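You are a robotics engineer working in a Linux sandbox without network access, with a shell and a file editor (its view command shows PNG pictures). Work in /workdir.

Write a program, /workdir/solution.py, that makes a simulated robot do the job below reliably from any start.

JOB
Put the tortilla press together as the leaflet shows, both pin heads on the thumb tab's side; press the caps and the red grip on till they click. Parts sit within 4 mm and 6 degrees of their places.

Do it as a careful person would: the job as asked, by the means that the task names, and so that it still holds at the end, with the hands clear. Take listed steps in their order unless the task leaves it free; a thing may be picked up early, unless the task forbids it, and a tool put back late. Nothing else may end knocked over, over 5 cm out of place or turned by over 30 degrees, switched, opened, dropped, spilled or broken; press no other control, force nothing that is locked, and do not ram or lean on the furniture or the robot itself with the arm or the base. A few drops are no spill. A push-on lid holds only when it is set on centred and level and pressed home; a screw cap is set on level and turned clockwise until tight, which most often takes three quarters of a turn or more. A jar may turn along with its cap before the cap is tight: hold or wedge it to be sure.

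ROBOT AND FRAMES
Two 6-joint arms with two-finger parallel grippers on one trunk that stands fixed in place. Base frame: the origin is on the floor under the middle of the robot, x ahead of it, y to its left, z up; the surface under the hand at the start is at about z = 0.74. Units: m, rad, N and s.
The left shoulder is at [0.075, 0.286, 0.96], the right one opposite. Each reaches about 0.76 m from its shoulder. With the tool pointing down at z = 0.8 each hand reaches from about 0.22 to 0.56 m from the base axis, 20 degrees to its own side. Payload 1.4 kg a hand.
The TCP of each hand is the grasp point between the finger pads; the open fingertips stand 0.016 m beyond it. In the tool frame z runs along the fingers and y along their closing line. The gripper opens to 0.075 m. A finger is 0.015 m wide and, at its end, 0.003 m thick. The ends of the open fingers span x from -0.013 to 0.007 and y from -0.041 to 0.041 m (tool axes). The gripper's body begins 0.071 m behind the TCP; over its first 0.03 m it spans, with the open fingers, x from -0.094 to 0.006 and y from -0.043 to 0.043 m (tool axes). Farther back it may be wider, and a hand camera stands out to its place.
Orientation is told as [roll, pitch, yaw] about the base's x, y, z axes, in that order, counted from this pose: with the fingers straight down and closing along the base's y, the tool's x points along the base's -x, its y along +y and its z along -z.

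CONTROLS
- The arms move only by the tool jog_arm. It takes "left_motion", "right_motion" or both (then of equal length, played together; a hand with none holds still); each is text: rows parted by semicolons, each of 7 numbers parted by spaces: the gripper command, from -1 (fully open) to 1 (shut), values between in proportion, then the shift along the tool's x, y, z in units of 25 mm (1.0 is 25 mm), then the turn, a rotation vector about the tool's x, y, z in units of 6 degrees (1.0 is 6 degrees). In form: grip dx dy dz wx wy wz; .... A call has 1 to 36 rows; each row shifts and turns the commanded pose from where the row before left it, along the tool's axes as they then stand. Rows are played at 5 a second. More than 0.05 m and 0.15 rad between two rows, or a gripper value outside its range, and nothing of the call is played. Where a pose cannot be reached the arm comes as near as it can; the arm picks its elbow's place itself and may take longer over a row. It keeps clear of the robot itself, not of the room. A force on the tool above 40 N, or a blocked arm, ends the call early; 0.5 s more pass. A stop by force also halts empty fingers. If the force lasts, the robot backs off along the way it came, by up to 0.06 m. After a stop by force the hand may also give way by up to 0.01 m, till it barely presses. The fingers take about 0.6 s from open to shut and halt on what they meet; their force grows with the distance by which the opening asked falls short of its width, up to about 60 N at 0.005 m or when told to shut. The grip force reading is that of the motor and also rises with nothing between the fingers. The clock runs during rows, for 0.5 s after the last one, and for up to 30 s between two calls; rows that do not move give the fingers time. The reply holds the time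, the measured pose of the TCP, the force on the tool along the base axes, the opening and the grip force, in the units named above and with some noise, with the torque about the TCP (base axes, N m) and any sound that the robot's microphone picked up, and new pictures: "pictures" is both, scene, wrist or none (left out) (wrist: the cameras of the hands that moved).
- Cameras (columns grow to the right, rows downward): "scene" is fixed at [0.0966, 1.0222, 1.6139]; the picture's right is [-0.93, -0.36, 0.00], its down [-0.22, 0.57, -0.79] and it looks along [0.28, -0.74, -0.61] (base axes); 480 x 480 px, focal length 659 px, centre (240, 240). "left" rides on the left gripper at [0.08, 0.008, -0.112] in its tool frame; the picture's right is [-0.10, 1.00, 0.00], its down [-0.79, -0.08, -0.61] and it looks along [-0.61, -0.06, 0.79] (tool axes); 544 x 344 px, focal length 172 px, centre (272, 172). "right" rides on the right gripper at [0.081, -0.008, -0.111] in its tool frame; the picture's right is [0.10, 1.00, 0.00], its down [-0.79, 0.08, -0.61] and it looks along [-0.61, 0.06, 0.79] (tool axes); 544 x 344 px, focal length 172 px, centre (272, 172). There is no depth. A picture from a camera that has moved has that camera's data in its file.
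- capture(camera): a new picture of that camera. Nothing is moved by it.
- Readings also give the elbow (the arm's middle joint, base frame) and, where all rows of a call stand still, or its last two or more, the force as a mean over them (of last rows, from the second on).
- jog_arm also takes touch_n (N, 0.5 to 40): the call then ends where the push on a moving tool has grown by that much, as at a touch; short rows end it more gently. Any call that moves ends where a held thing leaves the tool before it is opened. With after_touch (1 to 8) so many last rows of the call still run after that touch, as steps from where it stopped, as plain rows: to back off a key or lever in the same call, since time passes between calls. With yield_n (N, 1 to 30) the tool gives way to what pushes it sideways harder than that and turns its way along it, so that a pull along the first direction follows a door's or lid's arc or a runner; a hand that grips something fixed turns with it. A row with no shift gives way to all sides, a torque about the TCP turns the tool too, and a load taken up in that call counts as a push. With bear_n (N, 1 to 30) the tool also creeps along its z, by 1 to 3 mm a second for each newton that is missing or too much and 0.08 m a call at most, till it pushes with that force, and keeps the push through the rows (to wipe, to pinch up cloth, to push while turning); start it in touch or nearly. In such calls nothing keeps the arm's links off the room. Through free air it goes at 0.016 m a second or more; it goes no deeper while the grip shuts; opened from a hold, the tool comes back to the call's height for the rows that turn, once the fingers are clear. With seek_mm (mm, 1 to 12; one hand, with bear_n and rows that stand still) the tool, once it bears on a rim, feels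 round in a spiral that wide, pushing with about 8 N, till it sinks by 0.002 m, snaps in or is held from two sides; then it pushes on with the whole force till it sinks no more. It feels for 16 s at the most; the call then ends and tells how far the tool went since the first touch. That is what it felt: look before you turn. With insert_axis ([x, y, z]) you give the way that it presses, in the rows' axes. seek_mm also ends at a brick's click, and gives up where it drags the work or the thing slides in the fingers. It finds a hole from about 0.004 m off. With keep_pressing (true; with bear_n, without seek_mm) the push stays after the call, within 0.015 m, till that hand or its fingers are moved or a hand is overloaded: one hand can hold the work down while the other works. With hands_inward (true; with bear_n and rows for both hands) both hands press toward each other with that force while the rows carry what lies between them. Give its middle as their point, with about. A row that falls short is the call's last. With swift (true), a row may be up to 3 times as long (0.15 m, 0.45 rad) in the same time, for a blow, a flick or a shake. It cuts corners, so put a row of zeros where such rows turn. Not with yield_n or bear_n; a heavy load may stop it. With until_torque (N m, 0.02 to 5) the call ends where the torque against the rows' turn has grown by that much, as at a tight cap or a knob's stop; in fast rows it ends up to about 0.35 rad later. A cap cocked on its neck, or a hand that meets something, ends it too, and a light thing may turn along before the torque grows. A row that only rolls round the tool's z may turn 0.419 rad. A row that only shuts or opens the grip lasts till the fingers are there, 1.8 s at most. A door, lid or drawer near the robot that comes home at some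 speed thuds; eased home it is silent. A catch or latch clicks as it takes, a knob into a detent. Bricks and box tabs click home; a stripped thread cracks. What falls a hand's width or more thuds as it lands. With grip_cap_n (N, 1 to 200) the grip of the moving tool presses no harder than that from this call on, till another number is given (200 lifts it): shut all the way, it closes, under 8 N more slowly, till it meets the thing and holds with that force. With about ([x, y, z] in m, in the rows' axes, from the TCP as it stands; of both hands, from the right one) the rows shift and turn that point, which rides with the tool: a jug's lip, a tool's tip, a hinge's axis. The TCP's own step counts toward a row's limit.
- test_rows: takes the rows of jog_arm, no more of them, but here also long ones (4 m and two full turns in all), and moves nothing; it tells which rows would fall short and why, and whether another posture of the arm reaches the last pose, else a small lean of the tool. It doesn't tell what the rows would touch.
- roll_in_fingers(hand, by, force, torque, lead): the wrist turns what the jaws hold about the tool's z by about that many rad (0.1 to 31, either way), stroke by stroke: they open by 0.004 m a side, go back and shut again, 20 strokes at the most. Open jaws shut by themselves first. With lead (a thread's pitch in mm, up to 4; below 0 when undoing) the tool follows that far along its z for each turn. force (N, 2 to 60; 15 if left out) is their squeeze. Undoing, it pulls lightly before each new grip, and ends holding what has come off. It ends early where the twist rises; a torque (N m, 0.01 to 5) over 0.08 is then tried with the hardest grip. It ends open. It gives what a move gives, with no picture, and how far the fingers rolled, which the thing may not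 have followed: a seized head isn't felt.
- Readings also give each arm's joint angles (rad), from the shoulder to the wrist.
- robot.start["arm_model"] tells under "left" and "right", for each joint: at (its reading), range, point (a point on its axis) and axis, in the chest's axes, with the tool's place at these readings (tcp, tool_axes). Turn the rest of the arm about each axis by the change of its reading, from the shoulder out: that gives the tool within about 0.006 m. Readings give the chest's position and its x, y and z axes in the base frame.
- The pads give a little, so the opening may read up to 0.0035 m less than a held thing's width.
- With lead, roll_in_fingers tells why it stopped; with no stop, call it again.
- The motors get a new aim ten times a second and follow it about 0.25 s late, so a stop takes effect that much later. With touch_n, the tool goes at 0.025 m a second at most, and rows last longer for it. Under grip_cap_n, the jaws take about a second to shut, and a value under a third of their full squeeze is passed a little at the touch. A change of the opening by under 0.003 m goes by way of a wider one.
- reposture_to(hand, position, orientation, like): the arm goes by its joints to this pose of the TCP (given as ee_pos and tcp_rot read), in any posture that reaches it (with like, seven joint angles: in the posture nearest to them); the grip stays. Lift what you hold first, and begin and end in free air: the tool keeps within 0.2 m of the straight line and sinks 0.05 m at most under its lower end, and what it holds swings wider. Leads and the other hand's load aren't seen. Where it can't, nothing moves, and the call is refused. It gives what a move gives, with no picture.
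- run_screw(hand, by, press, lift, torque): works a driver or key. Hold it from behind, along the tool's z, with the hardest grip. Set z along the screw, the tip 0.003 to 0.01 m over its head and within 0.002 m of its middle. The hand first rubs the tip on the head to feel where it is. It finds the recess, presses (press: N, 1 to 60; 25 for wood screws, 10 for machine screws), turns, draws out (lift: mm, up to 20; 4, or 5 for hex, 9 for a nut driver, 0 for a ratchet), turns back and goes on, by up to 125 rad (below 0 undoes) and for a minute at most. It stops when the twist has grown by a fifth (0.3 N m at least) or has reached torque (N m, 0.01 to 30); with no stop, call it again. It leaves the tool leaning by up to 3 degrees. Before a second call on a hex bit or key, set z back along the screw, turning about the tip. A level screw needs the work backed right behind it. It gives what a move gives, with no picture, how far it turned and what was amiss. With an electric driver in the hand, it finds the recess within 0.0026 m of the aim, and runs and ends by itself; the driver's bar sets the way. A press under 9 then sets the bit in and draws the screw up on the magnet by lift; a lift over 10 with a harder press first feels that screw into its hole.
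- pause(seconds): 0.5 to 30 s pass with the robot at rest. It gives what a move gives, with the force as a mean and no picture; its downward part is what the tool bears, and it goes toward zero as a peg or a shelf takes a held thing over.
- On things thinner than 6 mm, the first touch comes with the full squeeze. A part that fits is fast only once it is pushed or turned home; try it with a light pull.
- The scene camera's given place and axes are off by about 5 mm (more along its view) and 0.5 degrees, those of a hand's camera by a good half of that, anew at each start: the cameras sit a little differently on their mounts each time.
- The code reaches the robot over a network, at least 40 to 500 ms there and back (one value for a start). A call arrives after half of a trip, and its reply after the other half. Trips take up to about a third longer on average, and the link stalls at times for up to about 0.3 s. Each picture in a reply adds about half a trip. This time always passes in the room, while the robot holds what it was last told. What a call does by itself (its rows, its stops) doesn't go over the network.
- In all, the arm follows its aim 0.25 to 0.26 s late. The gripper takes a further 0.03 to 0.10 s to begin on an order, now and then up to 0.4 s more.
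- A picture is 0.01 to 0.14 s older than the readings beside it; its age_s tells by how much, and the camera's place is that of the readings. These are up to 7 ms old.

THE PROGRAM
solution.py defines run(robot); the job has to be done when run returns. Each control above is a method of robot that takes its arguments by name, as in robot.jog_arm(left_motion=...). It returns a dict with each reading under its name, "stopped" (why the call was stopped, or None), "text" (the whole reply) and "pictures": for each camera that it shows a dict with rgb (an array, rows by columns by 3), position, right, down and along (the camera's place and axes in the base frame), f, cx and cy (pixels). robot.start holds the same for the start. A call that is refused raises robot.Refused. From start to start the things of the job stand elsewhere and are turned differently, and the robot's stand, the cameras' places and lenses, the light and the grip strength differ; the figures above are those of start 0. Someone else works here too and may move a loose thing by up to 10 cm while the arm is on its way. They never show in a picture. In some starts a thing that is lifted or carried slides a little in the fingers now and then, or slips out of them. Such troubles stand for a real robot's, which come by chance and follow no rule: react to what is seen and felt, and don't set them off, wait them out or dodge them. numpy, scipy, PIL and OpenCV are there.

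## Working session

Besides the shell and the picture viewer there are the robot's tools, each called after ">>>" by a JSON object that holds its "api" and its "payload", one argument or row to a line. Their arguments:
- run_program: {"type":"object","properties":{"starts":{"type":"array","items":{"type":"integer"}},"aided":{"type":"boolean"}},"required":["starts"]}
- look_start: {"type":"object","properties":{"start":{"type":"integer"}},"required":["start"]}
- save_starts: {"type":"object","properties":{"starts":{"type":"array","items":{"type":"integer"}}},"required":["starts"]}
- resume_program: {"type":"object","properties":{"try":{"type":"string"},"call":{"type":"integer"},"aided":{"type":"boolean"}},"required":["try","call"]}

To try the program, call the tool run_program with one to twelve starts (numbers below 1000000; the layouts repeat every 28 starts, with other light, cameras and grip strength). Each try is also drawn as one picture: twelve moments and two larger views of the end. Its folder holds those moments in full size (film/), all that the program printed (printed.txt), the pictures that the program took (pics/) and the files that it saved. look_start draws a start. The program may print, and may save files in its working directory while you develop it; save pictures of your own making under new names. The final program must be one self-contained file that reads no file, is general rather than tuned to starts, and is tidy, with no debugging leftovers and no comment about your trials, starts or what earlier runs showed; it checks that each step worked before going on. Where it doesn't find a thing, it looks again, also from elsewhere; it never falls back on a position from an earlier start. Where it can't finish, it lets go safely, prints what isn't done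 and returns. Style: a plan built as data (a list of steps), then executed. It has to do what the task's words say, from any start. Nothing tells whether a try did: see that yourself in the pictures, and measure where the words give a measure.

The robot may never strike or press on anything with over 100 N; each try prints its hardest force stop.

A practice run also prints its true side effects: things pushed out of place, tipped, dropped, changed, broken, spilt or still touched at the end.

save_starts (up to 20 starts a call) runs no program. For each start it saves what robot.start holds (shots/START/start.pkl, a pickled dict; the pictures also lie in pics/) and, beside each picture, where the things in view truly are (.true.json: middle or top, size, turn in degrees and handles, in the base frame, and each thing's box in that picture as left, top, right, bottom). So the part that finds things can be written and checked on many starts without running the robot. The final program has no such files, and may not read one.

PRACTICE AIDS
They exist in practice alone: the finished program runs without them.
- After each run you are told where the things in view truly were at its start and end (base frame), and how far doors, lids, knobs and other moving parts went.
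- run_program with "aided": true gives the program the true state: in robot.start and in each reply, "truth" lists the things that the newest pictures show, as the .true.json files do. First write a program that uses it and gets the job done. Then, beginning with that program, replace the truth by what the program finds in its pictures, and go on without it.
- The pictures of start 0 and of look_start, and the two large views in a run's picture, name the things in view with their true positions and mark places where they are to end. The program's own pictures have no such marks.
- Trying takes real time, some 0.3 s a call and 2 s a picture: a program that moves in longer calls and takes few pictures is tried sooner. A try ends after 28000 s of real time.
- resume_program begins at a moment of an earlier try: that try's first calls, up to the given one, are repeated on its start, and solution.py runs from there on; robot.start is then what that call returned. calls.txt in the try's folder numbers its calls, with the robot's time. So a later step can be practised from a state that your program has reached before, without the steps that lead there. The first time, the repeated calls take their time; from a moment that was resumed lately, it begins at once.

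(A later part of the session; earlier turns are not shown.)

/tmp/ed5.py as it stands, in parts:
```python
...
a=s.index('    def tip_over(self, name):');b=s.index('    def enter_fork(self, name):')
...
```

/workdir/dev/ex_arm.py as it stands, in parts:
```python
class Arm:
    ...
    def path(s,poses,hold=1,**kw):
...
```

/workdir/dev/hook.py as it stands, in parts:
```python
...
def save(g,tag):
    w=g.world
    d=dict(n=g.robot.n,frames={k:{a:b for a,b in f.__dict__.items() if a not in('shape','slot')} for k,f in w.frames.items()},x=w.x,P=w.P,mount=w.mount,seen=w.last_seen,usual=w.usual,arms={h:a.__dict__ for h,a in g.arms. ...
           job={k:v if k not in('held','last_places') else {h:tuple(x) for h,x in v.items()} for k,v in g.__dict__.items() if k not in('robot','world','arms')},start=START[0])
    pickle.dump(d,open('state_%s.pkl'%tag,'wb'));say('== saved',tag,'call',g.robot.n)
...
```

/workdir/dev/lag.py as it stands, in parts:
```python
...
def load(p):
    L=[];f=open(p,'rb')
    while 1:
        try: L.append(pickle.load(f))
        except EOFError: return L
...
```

View /tmp/a.png

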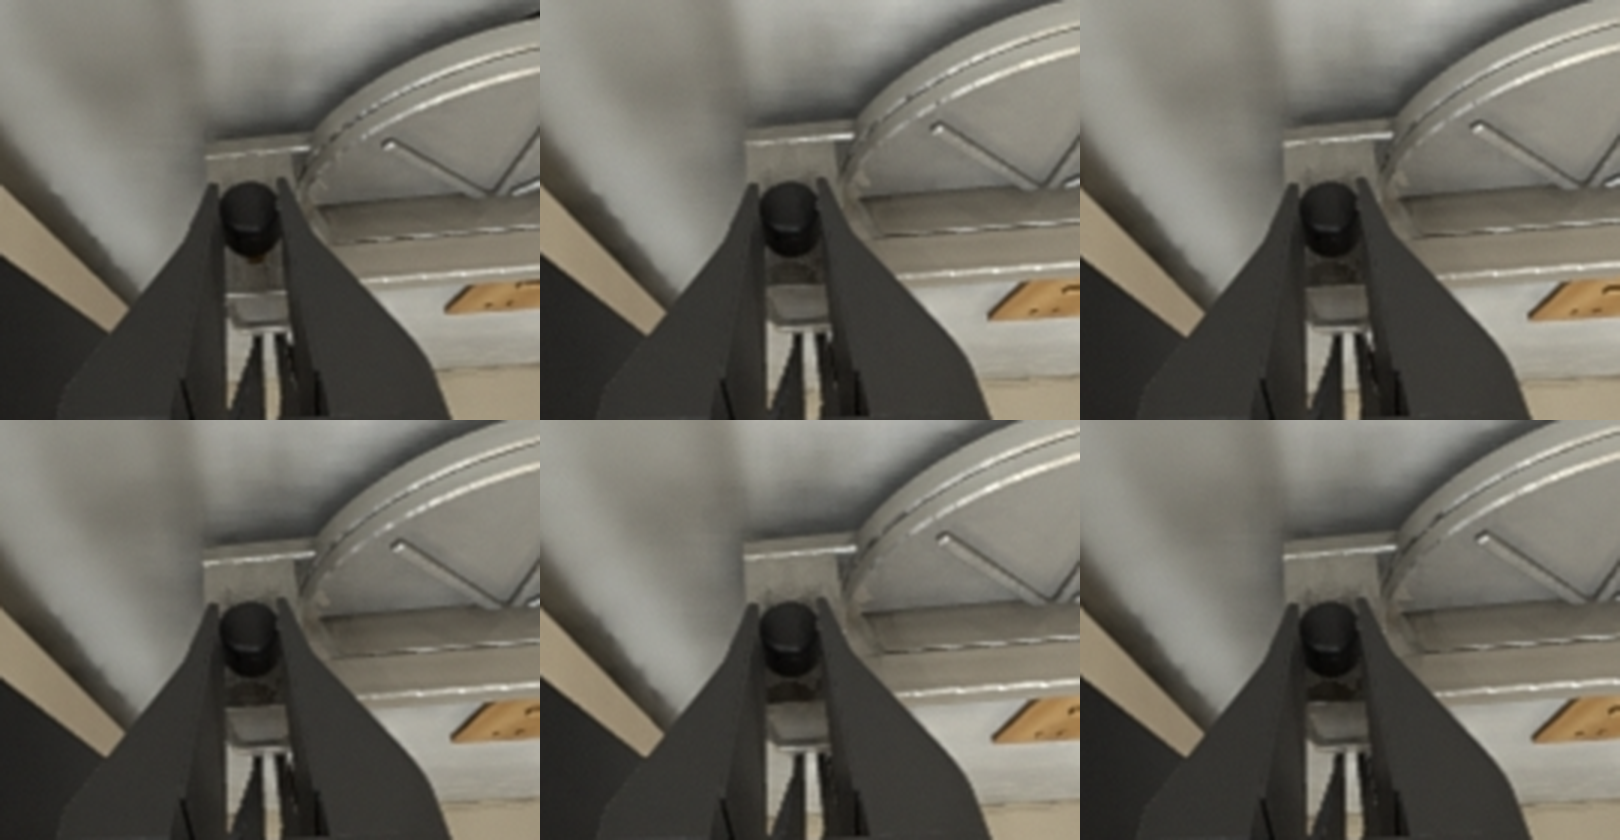

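```bash
cd /workdir && python3 dev/press.py 052 053 054 058 | cut -c1-260
```

```text
052_start5612 far cap -0.1 4.1 0.2 | r0.5(1) l2.9(1) r1.0(4) l4.9(2) r1.5(4) l6.1(3) SNAP
052_start5612 near cap 0.7 1.8 -0.1 | r0.5(4) l0.6(4) r1.0(5) l1.0(6) r1.3(7) SNAP
052_start5613 far cap -0.7 4. 0.3 | r0.8(2) l3.0(2) r1.6(7) l4.4(3) r2.1(7) l6.0(3) SNAP
052_start5613 near cap -0.6 2.6 0.7 | r0.0(2) l1.1(2) r0.4(2) l2.5(4) r0.7(5) l3.0(4) r1.6(6) SNAP
052_start5614 far cap -0.8 4. 0.7 | r0.7(4) l2.7(2) r1.3(4) l5.7(4) r2.8(6) SNAP
052_start5614 near cap -0. 1.8 -0.5 | r0.8(5) l2.7(2) r1.0(5) l3.4(5) r1.3(8) l4.3(4) SNAP
052_start5615 far cap -0.3 2.6 0. | r1.0(4) l3.6(4) r1.3(4) l5.6(2) r2.2(6) l7.1(5) SNAP
052_start5615 near cap -1. 0.8 -0.2 | r0.3(3) l1.4(1) r0.3(5) l2.2(1) r1.5(4) l2.5(2) r3.3(5) l1.8(3) SNAP
052_start5616 far cap -0.7 3.4 -0.9 | r1.1(4) l3.5(3) r1.6(5) l4.3(3) r2.2(7) l4.9(4) r2.9(8) SNAP
052_start5616 near cap 0.6 2.7 -0.4 | r0.6(5) l1.2(3) r1.2(6) l2.0(4) r1.3(7) l3.0(3) SNAP
052_start5617 far cap -0.9 0.2 -0.2 | r1.0(3) l0.6(2) r1.2(6) l1.1(2) r1.5(7) SNAP
052_start5617 near cap 0.3 0.1 1. | r0.0(2) l0.1(1) r0.2(3) l0.2(1) r0.4(5) l0.9(3) r2.6(5) SNAP
052_start5618 far cap -0.3 0.2 0.3 | r0.7(2) l2.1(3) r1.0(5) l3.4(5) SNAP
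052_start5618 near cap -0.2 -0.1 0.4 | r0.3(5) l1.2(2) r0.5(7) l2.5(3) SNAP
052_start5619 far cap 0.2 0.1 -0.1 | r0.6(4) l1.1(1) r1.5(5) l2.0(3) SNAP
052_start5619 near cap 0.1 2.4 1.7 | r0.6(4) l1.6(3) r0.8(4) l2.4(4) r1.0(6) l3.3(6) SNAP
052_start5620 far cap -0.5 0.4 -0.4 | r0.9(4) l1.7(3) r1.4(5) l2.4(6) r1.7(6) SNAP
052_start5620 near cap 0. 0.6 1.1 | r0.3(4) l1.2(0) r0.4(4) l1.9(0) r1.7(4) SNAP
052_start5621 far cap -0.6 2.6 -0.9 | r0.4(3) l3.4(2) r0.9(4) l3.9(4) r1.5(5) SNAP
052_start5621 near cap 0.3 3.7 1.7 | r0.4(4) l0.4(1) r0.6(5) l1.2(0) r1.0(6) l2.6(1) r2.1(8) l3.1(2) r5.4(7) SNAP
052_start5622 far cap -0.7 1.9 0.2 | r1.1(4) l2.9(1) r1.5(6) l3.7(3) SNAP
052_start5622 near cap -0.6 1.9 -0.2 | r0.6(3) l2.2(3) r0.9(5) l3.7(4) SNAP
052_start5623 far cap -0.5 3.9 -1. | r0.7(5) l3.1(3) r1.1(6) l4.2(4) r2.0(6) SNAP
052_start5623 near cap -0. 3.9 -1.2 | r0.2(2) l2.1(5) r0.6(5) l4.1(4) r1.2(7) l5.5(5) SNAP
053_start5624 far cap 0.1 3.5 0. | r0.5(4) l1.6(3) r0.8(5) l4.1(5) r1.3(7) l5.0(5) SNAP
053_start5624 near cap 0.1 4.1 0.3 | r0.3(2) l2.9(4) r0.6(4) l4.3(3) r0.9(6) l4.8(4) r1.5(7) SNAP
053_start5625 far cap 0.3 3.3 -0.9 | r0.4(4) l3.1(3) r0.8(6) l3.7(5) r1.4(6) SNAP
053_start5625 near cap 0.1 2.2 -0.8 | r0.3(3) l1.5(4) r0.7(5) l2.0(4) r0.9(4) l3.1(4) SNAP
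053_start5626 far cap -0.9 2.5 -0.5 | r0.7(2) l1.5(3) r1.1(3) l3.0(4) r1.8(5) l4.3(6) SNAP
053_start5626 near cap -0.4 2.5 0. | r0.4(2) l0.7(1) r0.8(4) l3.0(0) r1.0(6) l3.4(1) r1.3(6) l2.8(1) SNAP
053_start5627 far cap -0.7 1.6 -0.1 | r0.7(5) l2.2(0) r1.3(7) l2.6(2) r2.7(7) SNAP
053_start5627 near cap -0.6 1.5 0.8 | r0.2(3) l0.8(1) r0.6(4) l1.2(0) r1.2(5) l1.8(1) SNAP
053_start8401 far cap -0.5 1.3 0.4 | r0.5(4) l2.5(2) r0.9(6) l4.0(5) SNAP
053_start8401 near cap -0.2 1.9 0.1 | r0.4(3) l2.8(2) r0.8(4) l3.3(3) r1.1(4) l4.5(5) SNAP
053_start8403 far cap -0.3 4.2 -1.1 | r0.6(4) l3.1(2) r3.1(6) l3.6(2) r3.6(8) l5.1(5) SNAP
053_start8405 far cap -0.6 3.1 0.1 | r0.7(5) l2.1(1) r1.2(6) l4.2(2) r2.2(7) l4.3(3) SNAP
053_start8405 near cap -0.7 1.2 -0.6 | r0.4(1) l1.9(3) r0.6(3) l2.7(3) r1.0(4) SNAP
053_start8407 far cap -1.1 0.9 -0.2 | r0.5(4) l2.7(2) r1.3(5) l3.3(4) r1.8(7) SNAP
053_start8407 near cap -0.1 0.8 0.3 | r0.6(4) l1.3(2) r1.0(5) l1.8(4) r1.5(6) l0.8(4) SNAP
053_start8409 far cap -0.6 1.1 -0. | r0.7(5) l1.3(2) r1.1(6) l2.2(4) r2.8(8) SNAP
053_start8409 near cap 0.4 3.1 -1. | r0.9(4) l2.9(2) r1.4(6) l4.1(2) r1.7(8) l4.9(4) SNAP
053_start8411 far cap -0.2 2.6 0.2 | r0.6(6) l1.8(3) r1.3(5) l3.8(2) r2.1(7) l4.3(3) SNAP
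053_start8411 near cap 0.3 1.9 -0.6 | r1.4(3) l2.3(2) r2.0(3) l3.6(4) SNAP
053_start8413 far cap -0.6 0.4 -0.5 | r0.3(3) l1.8(4) r0.8(5) l3.0(2) SNAP
053_start8413 near cap -0.7 0.4 0.8 | r0.0(1) l0.3(1) r0.2(2) l0.5(1) r0.4(4) l0.4(1) SNAP
053_start8415 far cap -0.8 2.9 0.2 | r0.6(5) l1.5(2) r1.1(7) l4.6(4) r2.6(7) SNAP
053_start8415 near cap -0.4 2.3 -1.6 | r0.8(5) l3.3(3) r1.0(5) l3.8(4) r1.0(6) l4.5(6) SNAP
054_start11200 far cap -1. 3. -0.4 | r0.7(5) l2.2(2) r1.1(4) l4.4(3) r1.6(7) l6.0(5) SNAP
054_start11200 near cap 0.6 3.8 -0.8 | r0.4(3) l2.7(1) r0.7(4) l3.0(1) r1.0(5) l3.5(2) r1.2(6) l4.4(4) SNAP
054_start11203 far cap -0.4 2.5 0.7 | r0.7(5) l2.1(2) r1.6(5) l3.6(2) r4.3(6) SNAP
054_start11203 near cap 0.1 2.4 -1.5 | r0.2(3) l2.2(2) r0.7(4) l3.1(4) r0.9(5) l3.6(3) r1.6(6) SNAP
054_start11204 far cap -0.3 2.2 0.9 | r0.5(4) l2.2(2) r1.4(7) l3.7(4) r2.1(7) SNAP
054_start11204 near cap 0.5 1.4 -0.3 | r0.7(2) l1.3(4) r0.7(4) l2.4(5) SNAP
054_start11211 far cap 0.2 1.2 -0.5 | r0.7(5) l2.6(2) r1.2(5) l3.5(3) r1.7(6) SNAP
054_start11211 near cap 0.2 1.8 -1. | r0.6(2) l1.7(2) r0.9(5) l2.8(4) r1.3(6) l3.7(4) SNAP
054_start11212 far cap -0.6 3. 0.1 | r0.8(6) l1.3(2) r1.6(5) l3.1(4) r2.2(6) l4.3(5) SNAP
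054_start11212 near cap -0.8 2.4 -0.3 | r0.4(3) l2.3(4) r0.8(5) l3.1(2) r1.1(7) SNAP
054_start11217 far cap -0.9 0.1 -1.2 | r0.5(6) l2.9(0) r1.1(5) l3.6(1) r2.1(7) SNAP
054_start11217 near cap 0.2 0.9 0.5 | r1.0(5) l1.2(3) r1.1(6) l1.8(3) r1.4(6) SNAP
054_start11218 far cap 0.3 2.1 -1.4 | r0.6(5) l2.7(3) r1.4(6) l4.1(4) r1.9(8) l4.8(5) r2.3(8) SNAP
054_start11218 near cap 0.4 2.5 0. | r0.1(1) l1.9(3) r0.5(4) l2.6(4) r0.7(4) SNAP
054_start11219 far cap -0.1 2.8 0.8 | r0.7(4) l3.2(1) r1.3(5) l4.6(2) r1.8(6) SNAP
054_start11219 near cap 0. 3.1 -0.9 | r0.1(3) l1.2(2) r0.4(4) l2.6(3) r0.6(6) l3.4(3) SNAP
054_start11222 far cap -0.6 1. 0.2 | r0.7(4) l1.5(3) r1.4(4) l2.8(2) r2.9(6) SNAP
054_start11222 near cap -0.7 1.8 -0.1 | r0.8(2) l2.7(4) r1.2(4) l3.2(5) r1.3(6) l3.7(5) SNAP
054_start11223 far cap -0.3 3.8 -0. | r1.1(4) l3.6(2) r1.6(5) l4.8(5) r2.9(7) SNAP
054_start11223 near cap -0.7 2.6 -0.1 | r0.3(3) l3.2(4) r0.5(4) l4.2(4) r0.9(6) l4.4(6) SNAP
054_start8403 far cap -0.3 3.3 -0.1 | r0.7(6) l2.0(1) r1.1(6) l4.2(4) r1.6(9) l5.4(4) SNAP
054_start8403 near cap 0.6 3. 1. | r0.5(5) l2.1(1) r1.0(4) l2.4(1) r1.8(6) l2.8(2) r4.6(6) SNAP
058_start11217 far cap -0.5 -0.8 -0.3 | r0.5(5) l0.8(1) r0.9(6) l1.8(3) SNAP
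058_start11217 near cap 0.1 0.2 -0.2 | r0.4(3) l0.7(1) r0.8(3) l1.2(1) r1.8(4) l1.3(2) r2.9(6) l0.7(4) SNAP
058_start11218 far cap -0.2 2.2 -0.9 | r0.7(4) l2.7(3) r1.3(5) l3.6(4) r1.7(5) l5.1(4) SNAP
058_start11218 near cap 0.4 0.2 -0.9 | r0.3(4) l1.6(5) r0.5(4) SNAP
058_start14002 far cap -0.2 2.8 -0.2 | r0.8(6) l4.1(2) r1.2(6) l4.7(4) r2.1(8) l5.6(5) SNAP
058_start14002 near cap -0.6 2.4 0. | r0.2(1) l1.2(2) r0.6(4) l1.7(4) r1.3(4) l2.1(2) r2.3(4) l2.0(5) SNAP
058_start14003 far cap 0.2 -0.8 0. | r0.7(5) l1.4(1) r1.2(6) l2.3(3) r1.6(7) SNAP
058_start14003 near cap 0.2 0.6 1.3 | r0.1(2) l1.0(4) r0.5(4) l2.1(4) SNAP
058_start5614 far cap -0.5 3.1 -0. | r0.5(4) l2.8(3) r1.0(4) l5.4(4) r1.6(5) l7.3(5) SNAP
058_start5614 near cap -0.5 3.9 1.1 | r0.7(7) l1.7(3) r1.0(7) l2.6(4) r1.5(8) l3.2(5) SNAP
058_start5615 far cap -0.9 1.4 -1.2 | r0.7(4) l1.0(2) r1.3(6) l3.5(3) r3.7(6) l4.4(4) r5.8(8) SNAP
058_start5615 near cap -0.6 0.9 0.3 | r0.7(5) l0.9(2) r1.1(5) l1.7(1) r1.7(5) l2.1(1) r4.2(5) l1.1(3) SNAP
058_start5617 far cap -0.6 2. 0.8 | r0.9(4) l1.7(2) r1.0(6) l3.1(4) SNAP
058_start5617 near cap 0.7 0.9 1. | r0.4(2) l0.4(0) r0.7(4) l0.8(1) r1.1(5) l1.6(1) r1.9(5) l1.9(3) r4.0(6) SNAP
058_start5620 far cap -0.3 1.1 0. | r0.7(4) l2.0(0) r1.1(5) l2.8(2) r1.7(7) SNAP
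058_start5620 near cap 0.3 3.1 0.3 | r0.6(4) l1.5(4) r0.9(6) l3.2(4) r1.3(6) l3.8(4) SNAP
058_start5621 far cap 0.7 2.5 0.5 | r0.6(3) l2.9(3) r1.1(6) l4.4(2) SNAP
058_start5621 near cap -0.1 0.4 0.4 | r0.6(4) l0.3(2) r0.6(6) l1.0(3) r1.8(6) SNAP
058_start5622 far cap -0.1 4. -0.1 | r0.9(5) l2.8(2) r1.3(6) l4.5(3) r2.0(6) l5.4(3) r4.5(6) SNAP
058_start5622 near cap 0.1 2.9 0.4 | r0.3(1) l1.0(2) r0.7(4) l2.5(4) r1.0(5) l2.9(2) SNAP
058_start5627 far cap -0.8 1.4 0.4 | r0.5(2) l0.7(2) r1.0(4) l2.3(2) r1.9(4) l2.7(2) r4.4(6) SNAP
058_start5627 near cap -0.6 2.4 -0.3 | r0.5(3) l1.7(1) r0.7(3) l3.0(1) r1.2(3) l3.5(1) r1.7(5) l3.9(3) r4.5(5) SNAP
058_start8411 far cap 0.8 1.7 -0.3 | r0.6(5) l3.0(3) r1.2(6) l3.7(3) r2.6(7) SNAP
058_start8411 near cap -0.3 1.6 -0.7 | r0.3(3) l1.9(1) r0.7(5) l3.3(1) r0.8(4) l3.8(2) r1.4(5) l3.8(6) SNAP
```

```bash
cd /workdir && cat dev/seq.py; python3 - <<'E'
import glob,json,re,os
from PIL import Image,ImageDraw
import numpy as np
out=[]
for d in sorted(glob.glob('/workdir/runs/061_*')):
    fs=sorted(glob.glob(d+'/pics/*_left.json'),key=lambda f:int(os.path.basename(f).split('_')[0]))
    c=[]
    for f in fs:
        j=json.load(open(f)); p=np.array(j['position'])*1000
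        if 225<p[0]<300 and 850<p[2]<880 and abs(j['along'][1])>0.6 and j['along'][1]<0: c.append((f,p))
    if not c: continue
    # last picture before a jump in call numbers
    nums=[int(os.path.basename(f).split('_')[0]) for f,p in c]
    k=max(range(len(c)),key=lambda i:-c[i][1][1])
    out.append((d[-5:],c[k]))
W=Image.new('RGB',(1600,930))
for i,(n,(f,p)) in enumerate(out[:12]):
    m=Image.open(f[:-5]+'.png').crop((190,90,370,230)).resize((400,310),Image.LANCZOS)
    ImageDraw.Draw(m).text((4,4),n+' '+os.path.basename(f)+' '+str(p.round()),fill='yellow')
    W.paste(m,(400*(i%4),310*(i//4)))
W.save('/tmp/a.png')
E
```

```text
import json,glob,os,sys,numpy as np
np.set_printoptions(precision=0,suppress=True)
run='/workdir/runs/'+sys.argv[1];a,b=int(sys.argv[2]),int(sys.argv[3])
C=[l.split() for l in open(run+'/calls.txt')];caps=[int(c[0]) for c in C if c[-1]=='capture']
names=sorted((os.path.basename(f)[:-4] for f in glob.glob(run+'/pics/*.png') if '/000_' not in f),key=lambda s:int(s.split('_')[0]))
for c in C:
    n=int(c[0])
    if a<=n<=b:
        if n in caps:
            nm=names[caps.index(n)];j=json.load(open(f'{run}/pics/{nm}.json'));print(f'\n{n} {c[1]}s {nm}',np.array(j['position'])*1000,np.array(j['along'])*100,end=' ')
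        else: print(c[-1][0]+c[1].split('.')[0],end=' ')
```

View /tmp/a.png

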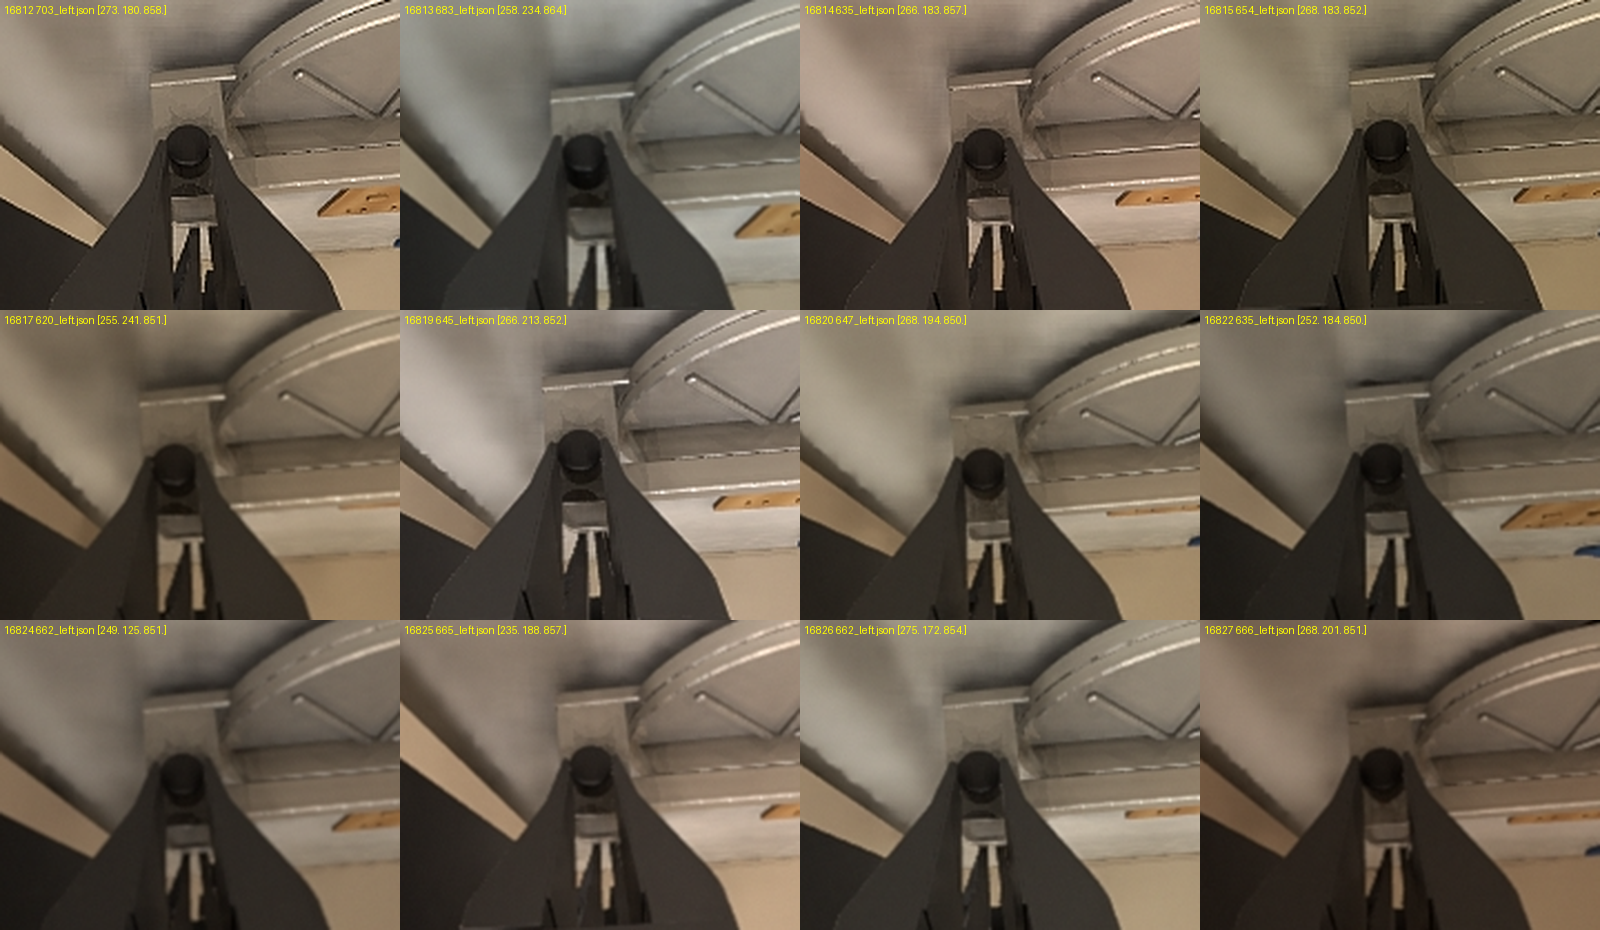

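```bash
cd /workdir && sed -n 150,482p src/p2_vision.py
```

```text
class Frame:
    """A pose, given in its parent's frame, with six places in the filter's state for its error."""

    def __init__(self, index, shape=None):
        self.slot, self.shape = slice(6 * index, 6 * index + 6), shape
        self.local, self.parent, self.known, self.freedom = np.eye(4), None, False, np.zeros((6, 6))


class World:
    """A Kalman filter over the poses of the things, the hands and the joints' offsets."""

    FIT_SPREAD = spread_of(0.15, 0.15, 0.15, 0.1, 0.1, 0.1)
    HAND_SPREAD = spread_of(4, 4, 4, 0.9, 0.9, 0.9)
    GOOD_MATCH = 0.45

    def __init__(self, things):
        names = [*HANDS, *(hand + " joints" for hand in HANDS), *things]
        self.frames = {name: Frame(i, SHAPES[things[name]] if name in things else None) for i, name in enumerate(names)}
        self.things = list(things)
        self.x, self.P = np.zeros(6 * len(names)), np.zeros((6 * len(names),) * 2)
        self.mount = {hand: nominal_mount(hand) for hand in HANDS}
        self.joint_map, self.gripper, self.last_seen, self.usual = {}, {}, {}, {}
        self.rng = np.random.default_rng(0)
        for hand in HANDS:
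            self.loosen(hand, self.HAND_SPREAD)
            self.loosen(hand + " joints", np.diag([0.7, 2, 3, 3.5, 1.5, 1.7]) * DEG)

    def loosen(self, name, spread):
        slot = self.frames[name].slot
        self.P[slot, slot] += spread @ spread.T

    def put(self, name, T, spread, parent=None):
        """Sets a thing's pose (given in the room) anew; the spread also tells how it may move there later."""
        frame = self.frames[name]
        frame.local, frame.parent, frame.known = inv(self.pose(parent)) @ T if parent else T, parent, True
        self.x[frame.slot] = self.P[frame.slot] = self.P[:, frame.slot] = 0
        frame.freedom = spread
        self.loosen(name, spread)

    def knows(self, name):
        frame = self.frames[name]
        return frame.known and (frame.parent not in self.things or self.knows(frame.parent))

    def middle(self, name):
        return apply(self.pose(name), self.frames[name].shape.middle)

    def hand_moved(self, hand, reading, joint_map, gap):
        self.frames[hand].local, self.joint_map[hand], self.gripper[hand] = reading, joint_map, hand_solids(gap)
        self.last_seen.setdefault(hand, reading)

    def catch_up(self):
        """The part of a hand's error that joint offsets do not explain fades with the way that it has gone."""
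        for hand in HANDS:
            frame, before = self.frames[hand], self.last_seen[hand]
            keep, play = fading(before, frame.local), min(1.0, norm(before[:3, 3] - frame.local[:3, 3]) / 0.001)
            self.x[frame.slot] *= keep
            self.P[frame.slot] *= keep
            self.P[:, frame.slot] *= keep
            self.loosen(hand, self.HAND_SPREAD * np.sqrt(1 - keep ** 2 + 0.15 * play ** 2))
            self.last_seen[hand] = frame.local

    def error(self, name):
        frame = self.frames[name]
        if name not in HANDS:
            return self.x[frame.slot]
        offsets = self.x[self.frames[name + " joints"].slot]
        return self.x[frame.slot] * fading(self.last_seen[name], frame.local) + self.joint_map[name] @ offsets

    def pose(self, name, within=None):
        frame = self.frames[name]
        T = frame.local @ twist(self.error(name))
        T = self.pose(frame.parent) @ T if frame.parent else T
        return inv(self.pose(within)) @ T if within else T

    def camera(self, hand):
        return self.pose(hand) @ self.mount[hand]

    def sway(self, name):
        """How a frame's pose moves with the state, as a twist in the room's axes."""
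        frame, A = self.frames[name], adjoint(self.pose(name))
        J = self.sway(frame.parent) if frame.parent else np.zeros((6, len(self.x)))
        J[:, frame.slot] += A
        if name in HANDS:
            J[:, self.frames[name + " joints"].slot] += A @ self.joint_map[name]
        return J

    def relative_sway(self, name, other):
        return adjoint(inv(self.pose(name))) @ (self.sway(name) - self.sway(other))

    def assume(self, rate, error, deviation):
        """Takes as measured that a figure, which moves with the state at this rate, is zero."""
        gain = self.P @ rate / (rate @ self.P @ rate + deviation ** 2)
        self.x, self.P = self.x - gain * error, self.P - np.outer(gain, rate @ self.P)

    def trust_position(self, hand):
        """The joints' offsets turn a hand by degrees, but leave its TCP near to where it is read."""
        for row in self.joint_map[hand][:3]:
            rate = np.zeros(len(self.x))
            rate[self.frames[hand + " joints"].slot] = row
            self.assume(rate, rate @ self.x, 7 * MM)

    def solids(self):
        hands = [(hand, self.gripper[hand]) for hand in HANDS]
        return hands + [(name, self.frames[name].shape.solids) for name in self.things if self.knows(name)]

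    def unhidden(self, picture, name, points, inner=False):
        """Which of a thing's points nothing known hides from the camera; the thing itself does not hide inner ones."""
        camera, T = self.camera(picture.camera), self.pose(name)
        i = np.flatnonzero(picture.shows(apply(inv(camera) @ T, points)) & ~hidden_by(BEAM, camera[:3, 3], apply(T, points)))
        for other, solids in self.solids():
            if not (inner and other == name):
                into = inv(self.pose(other))
                i = i[~hidden_by(solids, apply(into, camera[:3, 3]), apply(into @ T, points[i]))]
        return i

    def in_view(self, picture, name):
        """The edge points of a thing that the camera sees, and their spans."""
        shape = self.frames[name].shape
        i = shape.edges_facing(apply(inv(self.pose(name)), self.camera(picture.camera)[:3, 3]))
        i = i[self.unhidden(picture, name, shape.points[i])]
        return shape.points[i], shape.spans[i]

    def _views(self, picture, names):
        """For each thing of which enough is in view: its edge points, their spans and their length in pixels."""
        views = {}
        for name in names:
            points, spans = self.in_view(picture, name)
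            A = inv(self.camera(picture.camera)) @ self.pose(name)
            length = picture.edgelets(apply(A, points), spans @ A[:3, :3].T)[2]
            if length.sum() > 16:
                views[name] = points, spans, length
        return views

    def _rough_fit(self, picture, names, prior_state):
        """Searches the few directions of the state that move the edges most, from coarse to fine."""
        views = self._views(picture, names)
        if not views:
            return
        values, vectors = np.linalg.eigh(self.P)
        root = vectors * np.sqrt(values.clip(0))
        share = min(1.0, 220 / sum(len(points) for points, _, _ in views.values()))
        parts = []
        for name, (points, spans, length) in views.items():
            i = self.rng.choice(len(points), max(6, int(share * len(points))), p=length / length.sum())
            A = inv(self.camera(picture.camera)) @ self.pose(name)
            parts.append((*picture.edgelets(apply(A, points[i]), spans[i] @ A[:3, :3].T)[:2],
                          picture.motion(A, points[i]) @ self.relative_sway(name, picture.camera)))
        at, normals, motion = map(np.concatenate, zip(*parts))
        _, size, modes = np.linalg.svd((motion @ root).reshape(2 * len(at), -1) / np.sqrt(len(at)), full_matrices=False)
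        if size[0] < 0.8:
            return
        size, modes = size[:8].clip(1e-3), root @ modes[:8].T
        at, motion = at + motion @ (prior_state - self.x), (motion @ modes).reshape(2 * len(at), -1)
        tries = self.rng.normal(size=(3000 if size[0] > 4 else 600, len(size))) * 1.2
        for spread in [s for s in (8, 8, 5, 5, 3, 3, 2, 2, 1, 1, 1) if s <= max(1, 0.6 * size[0])]:
            score = picture.edge_score(at + (tries @ motion.T).reshape(len(tries), -1, 2), normals, spread)
            best = tries[np.argsort(0.004 * (tries ** 2).sum(1) - score)[:50]]
            a, b, c = best[self.rng.integers(0, 50, (3, 800))]
            tries = np.r_[best, a + 0.5 * (b - c) + self.rng.normal(size=a.shape) * np.minimum(0.4 * spread / size, 0.3)]
        self.x = prior_state + modes @ best[0]

    def _fine_fit(self, pictures, names, prior_state, tolerances):
        """The iterated Kalman update; gives the matching share of each thing's edges in each picture, and the covariance."""
        views, matches, gain = [], {}, self.P
        for k, tolerance in enumerate(tolerances):
            if k in (0, 2):
                views = [(picture, *view) for picture in pictures for view in self._views(picture, names[picture]).items()]
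            information, pull, matches = np.zeros_like(self.P), np.zeros_like(self.x), {}
            for picture, name, (points, spans, _) in views:
                A = inv(self.camera(picture.camera)) @ self.pose(name)
                H, b, matches[picture, name] = picture.edge_equations(A, points, spans, tolerance)
                J = self.relative_sway(name, picture.camera)
                soften = J.T @ np.linalg.inv(np.eye(6) + H @ self.FIT_SPREAD ** 2)
                information += soften @ H @ J
                pull += soften @ b
            gain = np.linalg.solve(np.eye(len(self.x)) + self.P @ information, self.P)
            self.x = prior_state + gain @ (pull + information @ (self.x - prior_state))
        return matches, (gain + gain.T) / 2

    def _fit_one(self, picture, names):
        """Updates the state from those of the things that match a picture; gives the match of each in view."""
        prior_state, result = self.x.copy(), {}
        while names:
            for _ in range(2):
                self._rough_fit(picture, names, prior_state)
            matches, P = self._fine_fit([picture], {picture: names}, prior_state, (2, 1.4, 1, 1))
            result.update(matches)
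            if matches and min(matches.values()) >= self.GOOD_MATCH:
                self.P = P
                break
            self.x = prior_state.copy()
            names = [key[1] for key in matches if key != min(matches, key=matches.get)]
        return result

    def fit(self, pictures, names):
        """Fits things to pictures that were taken together, one after the other and then all at once."""
        self.catch_up()
        prior_state, prior_spread, result = self.x.copy(), self.P.copy(), {}
        for picture in pictures:
            result.update(self._fit_one(picture, [name for name in names if self.knows(name)]))
        if len(pictures) > 1:
            good = {picture: [name for name in names if result.get((picture, name), 0) >= self.GOOD_MATCH] for picture in pictures}
            self.P = prior_spread
            matches, self.P = self._fine_fit(pictures, good, prior_state, (1.2, 1))
            result.update(matches)
        return result

    def company(self, wanted):
        """These things, the parts that are on them, and the loose things that lie near those of them that are loose."""
        loose = [name for name in self.things if self.frames[name].parent is None and name != "base"]
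        return [name for name in self.things if name in wanted or self.frames[name].parent in wanted or name in loose
                and any(norm(self.middle(name) - self.middle(other)) < 0.13 for other in wanted if other in loose)]

    def observe(self, pictures, wanted):
        """Fits things, if need be on the guess that they have moved; gives those that should show but do not."""
        self.catch_up()
        before, best = (self.x.copy(), self.P.copy()), None
        expected = {name for picture in pictures for name, view in self._views(picture, wanted).items() if view[2].sum() > 30}
        for doubt, order in ((0, 1), (1.5, -1), (4, 1)):
            self.x, self.P = before[0].copy(), before[1].copy()
            for name in wanted:
                self.loosen(name, doubt * self.frames[name].freedom)
            fitted = {(picture, name): match * min(1, self.colour_share(picture, name) / 0.3)
                      for (picture, name), match in self.fit(pictures[::order], self.company(wanted)).items()}
            matches = {key: match for key, match in fitted.items() if key[1] in wanted}
            merit = sum(match for match in matches.values() if match >= self.GOOD_MATCH)
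            if best is None or merit > best[0] + 0.06:
                best = merit, matches, fitted, self.x, self.P
            if all(match > min(self.usual.get((picture.camera, name), 0.8) - 0.04, 0.8) for (picture, name), match in best[1].items()):
                break
            if doubt and all(match >= self.frames[name].shape.sure for (_, name), match in best[1].items()):
                break
        _, matches, fitted, self.x, self.P = best
        self.usual.update({(picture.camera, name): match for (picture, name), match in matches.items()})
        shown = {name for (_, name), match in fitted.items() if match > np.clip(self.frames[name].shape.sure - 0.1, self.GOOD_MATCH, 0.55)}
        shown |= {self.frames[name].parent for name in shown if not self.frames[name].shape.colour}
        return [name for name in wanted if name in expected - shown]

    def confirm(self, picture, name, T, spread, parent):
        """Tells whether a thing shows near a guessed pose; if so, it is known there from now on."""
        self.catch_up()
        frame, before = self.frames[name], (self.x.copy(), self.P.copy())
        self.put(name, T, spread, parent)
        self.usual.pop((picture.camera, name), None)
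        self.observe([picture], [name])
        frame.known = self.usual.get((picture.camera, name), 0) > frame.shape.sure
        if not frame.known:
            self.x, self.P = before
        return frame.known

    def _is_free(self, name, middles):
        """For places of a thing's middle, whether no other thing of its kind is known to lie there."""
        shape, free = self.frames[name].shape, np.ones(len(middles), bool)
        for other in self.things:
            if other != name and self.knows(other) and self.frames[other].shape is shape:
                free &= norm(middles[:, None] - apply(self.pose(other), shape.probes)).min(1) > 0.016
        return free

    def _candidates(self, picture, name, rest, scope):
        """For each patch of the table below the camera and each yaw: the best match of edges and colour, and its pose."""
        shape, camera = self.frames[name].shape, self.camera(picture.camera)
        into, tile, radius, found = inv(camera), 0.1, 0.23 if shape.colour else 0.3, []
        for corner in np.stack(np.meshgrid(*[np.arange(-4, 5) * tile] * 2), -1).reshape(-1, 2):
            middle = np.r_[camera[:2, 3] + corner, TABLE + rest[2, 3]]
            if norm(corner - [0.1, 0]) > radius or norm(middle[:2] - scope.pose[:2, 3]) > scope.way:
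                continue
            steps = np.arange(-tile / 2, tile / 2, 3 * MM if shape.colour else 4 * MM)
            grid = np.stack(np.meshgrid(steps, steps, [0.0]), -1).reshape(-1, 3)
            grid = grid[picture.shows(apply(into, middle + grid))]
            for hand in HANDS:
                back = inv(self.pose(hand))
                grid = grid[~hidden_by(self.gripper[hand], apply(back, camera[:3, 3]), apply(back, middle + grid))]
            for yaw in heading(scope.pose) + np.arange(-scope.turn, scope.turn, min(8 * DEG, 0.01 / shape.length)):
                T = shift(*middle[:2], TABLE) @ spin(z=yaw) @ rest
                A, offsets, bonus = into @ T, grid, 0
                if shape.colour:
                    probes = apply(A, shape.probes) + (grid @ into[:3, :3].T)[:, None]
                    bonus = picture.colour_map(shape.colour)[picture.cell(picture.project(probes))].mean(1)
                    likely = (bonus > 0.4) & self._is_free(name, grid + apply(T, shape.middle))
                    offsets, bonus = grid[likely], bonus[likely]
                if len(offsets) == 0:
                    continue
                eye = inv(A)[:3, 3]
                i = self.rng.permutation(shape.edges_facing(eye))[:200]
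                i = i[~hidden_by(shape.solids, eye, shape.points[i])]
                points = apply(A, shape.points[i])
                normals = picture.edgelets(points, shape.spans[i] @ A[:3, :3].T)[1]
                at = picture.project(points + (offsets @ into[:3, :3].T)[:, None])
                score = picture.edge_score(at, normals, 2) + 0.5 * bonus
                found.append((score.max(), shift(*offsets[score.argmax()]) @ T))
        return found

    def colour_share(self, picture, name):
        """The share of what is in view of a thing that has its colour."""
        shape, A = self.frames[name].shape, inv(self.camera(picture.camera)) @ self.pose(name)
        probes = shape.probes[self.unhidden(picture, name, shape.probes, inner=True)] if shape.colour else []
        if len(probes) == 0:
            return 1.0
        return picture.colour_map(shape.colour)[picture.cell(picture.project(apply(A, probes)))].mean()

    def _put_as_seen(self, picture, name, T, spread):
        """Sets a thing's pose so that its place in the picture is known, but not its place in the room."""
        self.put(name, T, spread + spread_of(60, 60, 0, 0, 0, 15))
        motion = picture.motion(inv(self.camera(picture.camera)) @ T, self.frames[name].shape.points[::7]).reshape(-1, 6)
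        J = self.relative_sway(name, picture.camera)
        information = J.T @ (motion.T @ motion / len(motion) / 2 ** 2) @ J
        self.P = np.linalg.solve(np.eye(len(self.x)) + self.P @ information, self.P)

    def find(self, picture, name, rests, scope, spread):
        """Searches a picture for a thing that rests at one of these heights and tilts; tells whether it was found."""
        self.catch_up()
        frame, before, tried, results = self.frames[name], (self.x.copy(), self.P.copy()), [], []
        candidates = [item for rest in rests for item in self._candidates(picture, name, rest, scope)]
        for _, T in sorted(candidates, key=lambda item: -item[0]):
            if any(norm(twist_of(inv(T) @ other) * [1, 1, 1, 0.02, 0.05, 0.05]) < 0.02 for other in tried):
                continue
            tried.append(T)
            self._put_as_seen(picture, name, T, spread)
            match, T_fitted = self.fit([picture], [name]).get((picture, name), 0), self.pose(name)
            whole = len(self.in_view(picture, name)[0]) / len(frame.shape.edges_facing(
                apply(inv(T_fitted), self.camera(picture.camera)[:3, 3])))
            match *= min(1, whole / 0.5) * min(1, self.colour_share(picture, name) / 0.7)
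            results.append((match * self._is_free(name, apply(T_fitted, [frame.shape.middle]))[0], T, self.x, self.P))
            self.x, self.P = before[0].copy(), before[1].copy()
            if len(tried) == 3 + 2 * len(rests):
                break
        match, *state = max(results, key=lambda result: result[0], default=[0])
        frame.known, frame.freedom = match > frame.shape.sure + 0.01 * (len(rests) - 1), spread  # more guesses, more chance fits
        if frame.known:
            frame.local, self.x, self.P = state
            self.loosen(name, 0.5 * spread)
        return frame.known
```

```bash
cd /workdir && grep -n "def lid" -A28 src/p1_shapes.py | head -60; cat dev/mock.py; cat dev/sub.py
```

```text
232:def lid_shape():
233-    knuckle = np.r_[oblong(77, 108.8, 0, 21.4, 5.5)[:9], [(72.5, 7), (72.5, 0.6)], oblong(77, 108.8, 0, 21.4, 5.5)[15:]]
234-    pieces = [prism("z", circle(80, 96), 0.6, 7.3), prism("y", knuckle, -20.3, 20.3),
235-              prism("y", [(77, 7.3), (77, 15.5), (41.8, 24.7), (-64.2, 24.7), (-74.2, 7.3)], -7.3, 7.3),
236-              prism("z", oblong(79, 99.8, -11, 11, [6, 0, 0, 6]), 2.5, 7.3, yaw=-125)]
237-    pieces += [prism("z", oblong(12, 72.5, -1.5, 1.5), 7.3, 8.5, yaw=a, sharp=(False, False))
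238-               for a in (-135, -90, -45, 45, 90, 135)]
239-    return Shape(pieces + [mouth(4.4, (97.2, 9.9), s * 20.3, s) for s in (-1, 1)], 2, 0.58)
240-
241-
242-def lever_shape():
243-    pieces = [prism("y", oblong(-12, 12, -11, 11, 5.5), -20.3, 20.3), prism("x", oblong(-7.5, 7.5, -10.1, 5.2), 12, 140.2),
244-              prism("x", circle(5.4, 24, (0, -1.2)), 140.2, 194.4)]
245-    return Shape(pieces + [mouth(4.3, (0, 0), s * 20.3, s) for s in (-1, 1)], 1.5, 0.63)
246-
247-
248-# The small parts lie along y: a pin from its head, a cap and the grip from their open ends.
249-SHAPES = {
250-    "base": base_shape(), "lid": lid_shape(), "lever": lever_shape(),
251-    "pin": Shape([prism("y", circle(8.9, 24), 0, 12), prism("y", circle(3.9, 16), 12, 85.6, sharp=(True, False))],
252-                 1, 0.5, "brass", [(x, y, 0) for x in (-6, 6) for y in (3, 9)] + [(0, y, 0) for y in range(17, 85, 11)]),
253-    "cap": Shape([prism("y", circle(8.8, 24), 0, 15, sharp=(False, False))],
254-                 1, 0.76, "black", [(x, y, 0) for x in (-4, 4) for y in (4, 12)]),
255-    "grip": Shape([prism("y", circle(10.8, 24), 0, 67, sharp=(True, False)), mouth(6.3, (0, 0), 0, -1)],
256-                  1, 0.65, "red", [(x, y, 0) for x in (-5, 5) for y in (6, 25, 45, 62)]),
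257-}
258-
259-# The beam that carries the shoulders: x and z of its front top edge, and a solid that covers it with a little to spare.
260-BEAM_EDGE = np.array([163, 855])
"""offline smoke test: perfect robot, vision believes its own predictions. mock.py [start] [fault rate] [seed]"""
import sys,pickle,json,glob,time,traceback
exec(''.join(open(p).read() for p in sorted(glob.glob('/workdir/src/p[1-5]_*.py'))))
sys.path.insert(0,'/workdir/dev');from geo import true_pose
S=int(sys.argv[1]) if sys.argv[1:] else 0;RATE=float(sys.argv[2]) if sys.argv[2:] else 0;rng=np.random.default_rng(int(sys.argv[3]) if sys.argv[3:] else 0)
start=pickle.load(open('/workdir/shots/%d/start.pkl'%S,'rb'))
truth=json.load(open(sorted(glob.glob('/workdir/shots/%d/pics/*scene.true.json'%S))[0]))['things']
JOB=[None]
class Mock:
    class Refused(Exception): pass
    def __init__(s):
        s.start=start;s.arms={h:Arm(start,h) for h in HANDS};s.q={h:a.q for h,a in s.arms.items()};s.cmd={h:a.forward(a.q)[0] for h,a in s.arms.items()};s.gap={h:.075 for h in HANDS};s.n=0;s.leans=0
        s.cam={h:inv(a.tool_in_camera) for h,a in s.arms.items()};s.width={h:0 for h in HANDS}
    def reply(s,text=''):
        s.n+=1;o={'stopped':None,'text':text}
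        if s.n>6000: raise SystemExit('endless')
        for h,a in s.arms.items():
            T=a.forward(s.q[h])[0];o[h+'_ee_pos']=T[:3,3];o[h+'_tcp_rot']=Rotation.from_matrix((T@inv(FINGERS_DOWN))[:3,:3]).as_euler('xyz');o[h+'_joint angles']=np.insert(s.q[h],2,0);o[h+'_finger_gap']=s.gap[h];o[h+'_ft_force']=[0,0,0];o[h+'_torque']=[0,0,0]
        return o
    def jog_arm(s,pictures=None,**kw):
        text=''
        for k,v in kw.items():
            if not k.endswith('_motion'): continue
            h=k[:-7];a=s.arms[h];rows=np.array([r.split() for r in v.split(';')],float);assert 1<=len(rows)<=36
            f=sys._getframe();names=[]
            while f: names.append(f.f_code.co_name);f=f.f_back
            for r in rows:
                assert norm(r[1:4])*.025<=.05 and norm(r[4:])*6*DEG<=.15 and abs(r[0])<=1,r
                s.cmd[h]=s.cmd[h]@twist(r[1:]*np.repeat([25*MM,6*DEG],3))
            j=JOB[0].arms[h];a.q=s.q[h];a.low,a.high=j.low-0.3,j.high+0.05
            q=a.inverse(s.cmd[h],s.q[h])
            if q is None:
                q=a.inverse(s.cmd[h],j.aim)
            if q is None: text+='out of reach';s.cmd[h]=a.forward(s.q[h])[0]
            elif 'lean' not in names:
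                borne=j.give(j.weight*UP,j.weight_point);q=q-borne;s.q[h]=np.clip(s.q[h],q-a.PLAY,q+a.PLAY)
            if 'lean' in names and 'press_on' in names:
                s.leans+=1
                if s.leans%7==0: text+='heard: snap'
            asked=(1-rows[-1][0])/2*.075
            if 'grasp' in names and asked<.001:
                f=sys._getframe()
                while f.f_code.co_name!='grasp': f=f.f_back
                s.width[h]=f.f_locals['grasp'].width*MM
            if asked>s.width[h] or rng.random()<RATE/3 and 'grasp' not in names: s.width[h]=0
            s.gap[h]=max(asked,s.width[h])
            if rng.random()<RATE/6: o=s.reply(text);o['stopped']='blocked';s.cmd={h:a.forward(s.q[h])[0] for h,a in s.arms.items()};return o
        return s.reply(text)
    def reposture_to(s,hand,position,orientation,like):
        s.q[hand]=np.delete(like,2);s.cmd[hand]=s.arms[hand].forward(s.q[hand])[0];return s.reply()
    def pause(s,seconds): return s.reply()
    def capture(s,camera):
        s.n+=1;d=dict(start['pictures'][camera])
        if camera!='scene':
            T=s.arms[camera].forward(s.q[camera])[0]@s.cam[camera];d.update(position=T[:3,3],right=T[:3,0],down=T[:3,1],along=T[:3,2])
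        return {'text':'','pictures':{camera:d}}
TN={'base':'press base','lid':'press lid','lever':'press lever','pin':'brass pin','cap':'pin cap','grip':'lever grip'}
def find(w,picture,name,*a,**k):
    t=[t for t in truth if t['name']==TN[THINGS[name]]][-1 if name.startswith('near') else 0];T=true_pose(t);T=T[1] if isinstance(T,tuple) else T
    w.put(name,T,ON_BOARD);return True
World.find=find;World.fit=lambda w,*a:{};World.confirm=lambda *a:False
World.observe=lambda w,pictures,wanted:[n for n in wanted if rng.random()<RATE/3]
_release=Job.release
def release(j,name,T,spread,parent=None): _release(j,name,j.on_base(PLACES[name]) if name in KNUCKLES and parent else T,spread,parent)
Job.release=release
Rig.calibrate=lambda *a:None
_init=Job.__init__
def init(j,r): JOB[0]=j;_init(j,r)
Job.__init__=init
m=Mock();t=time.time();run(m);print(m.n,'calls %.0f s'%(time.time()-t))
def sub(p,*pairs):
    p='/workdir/'+p;s=open(p).read()
    for a,b in pairs:
        assert s.count(a)==1,(p,a,s.count(a));s=s.replace(a,b)
    open(p,'w').write(s)
```

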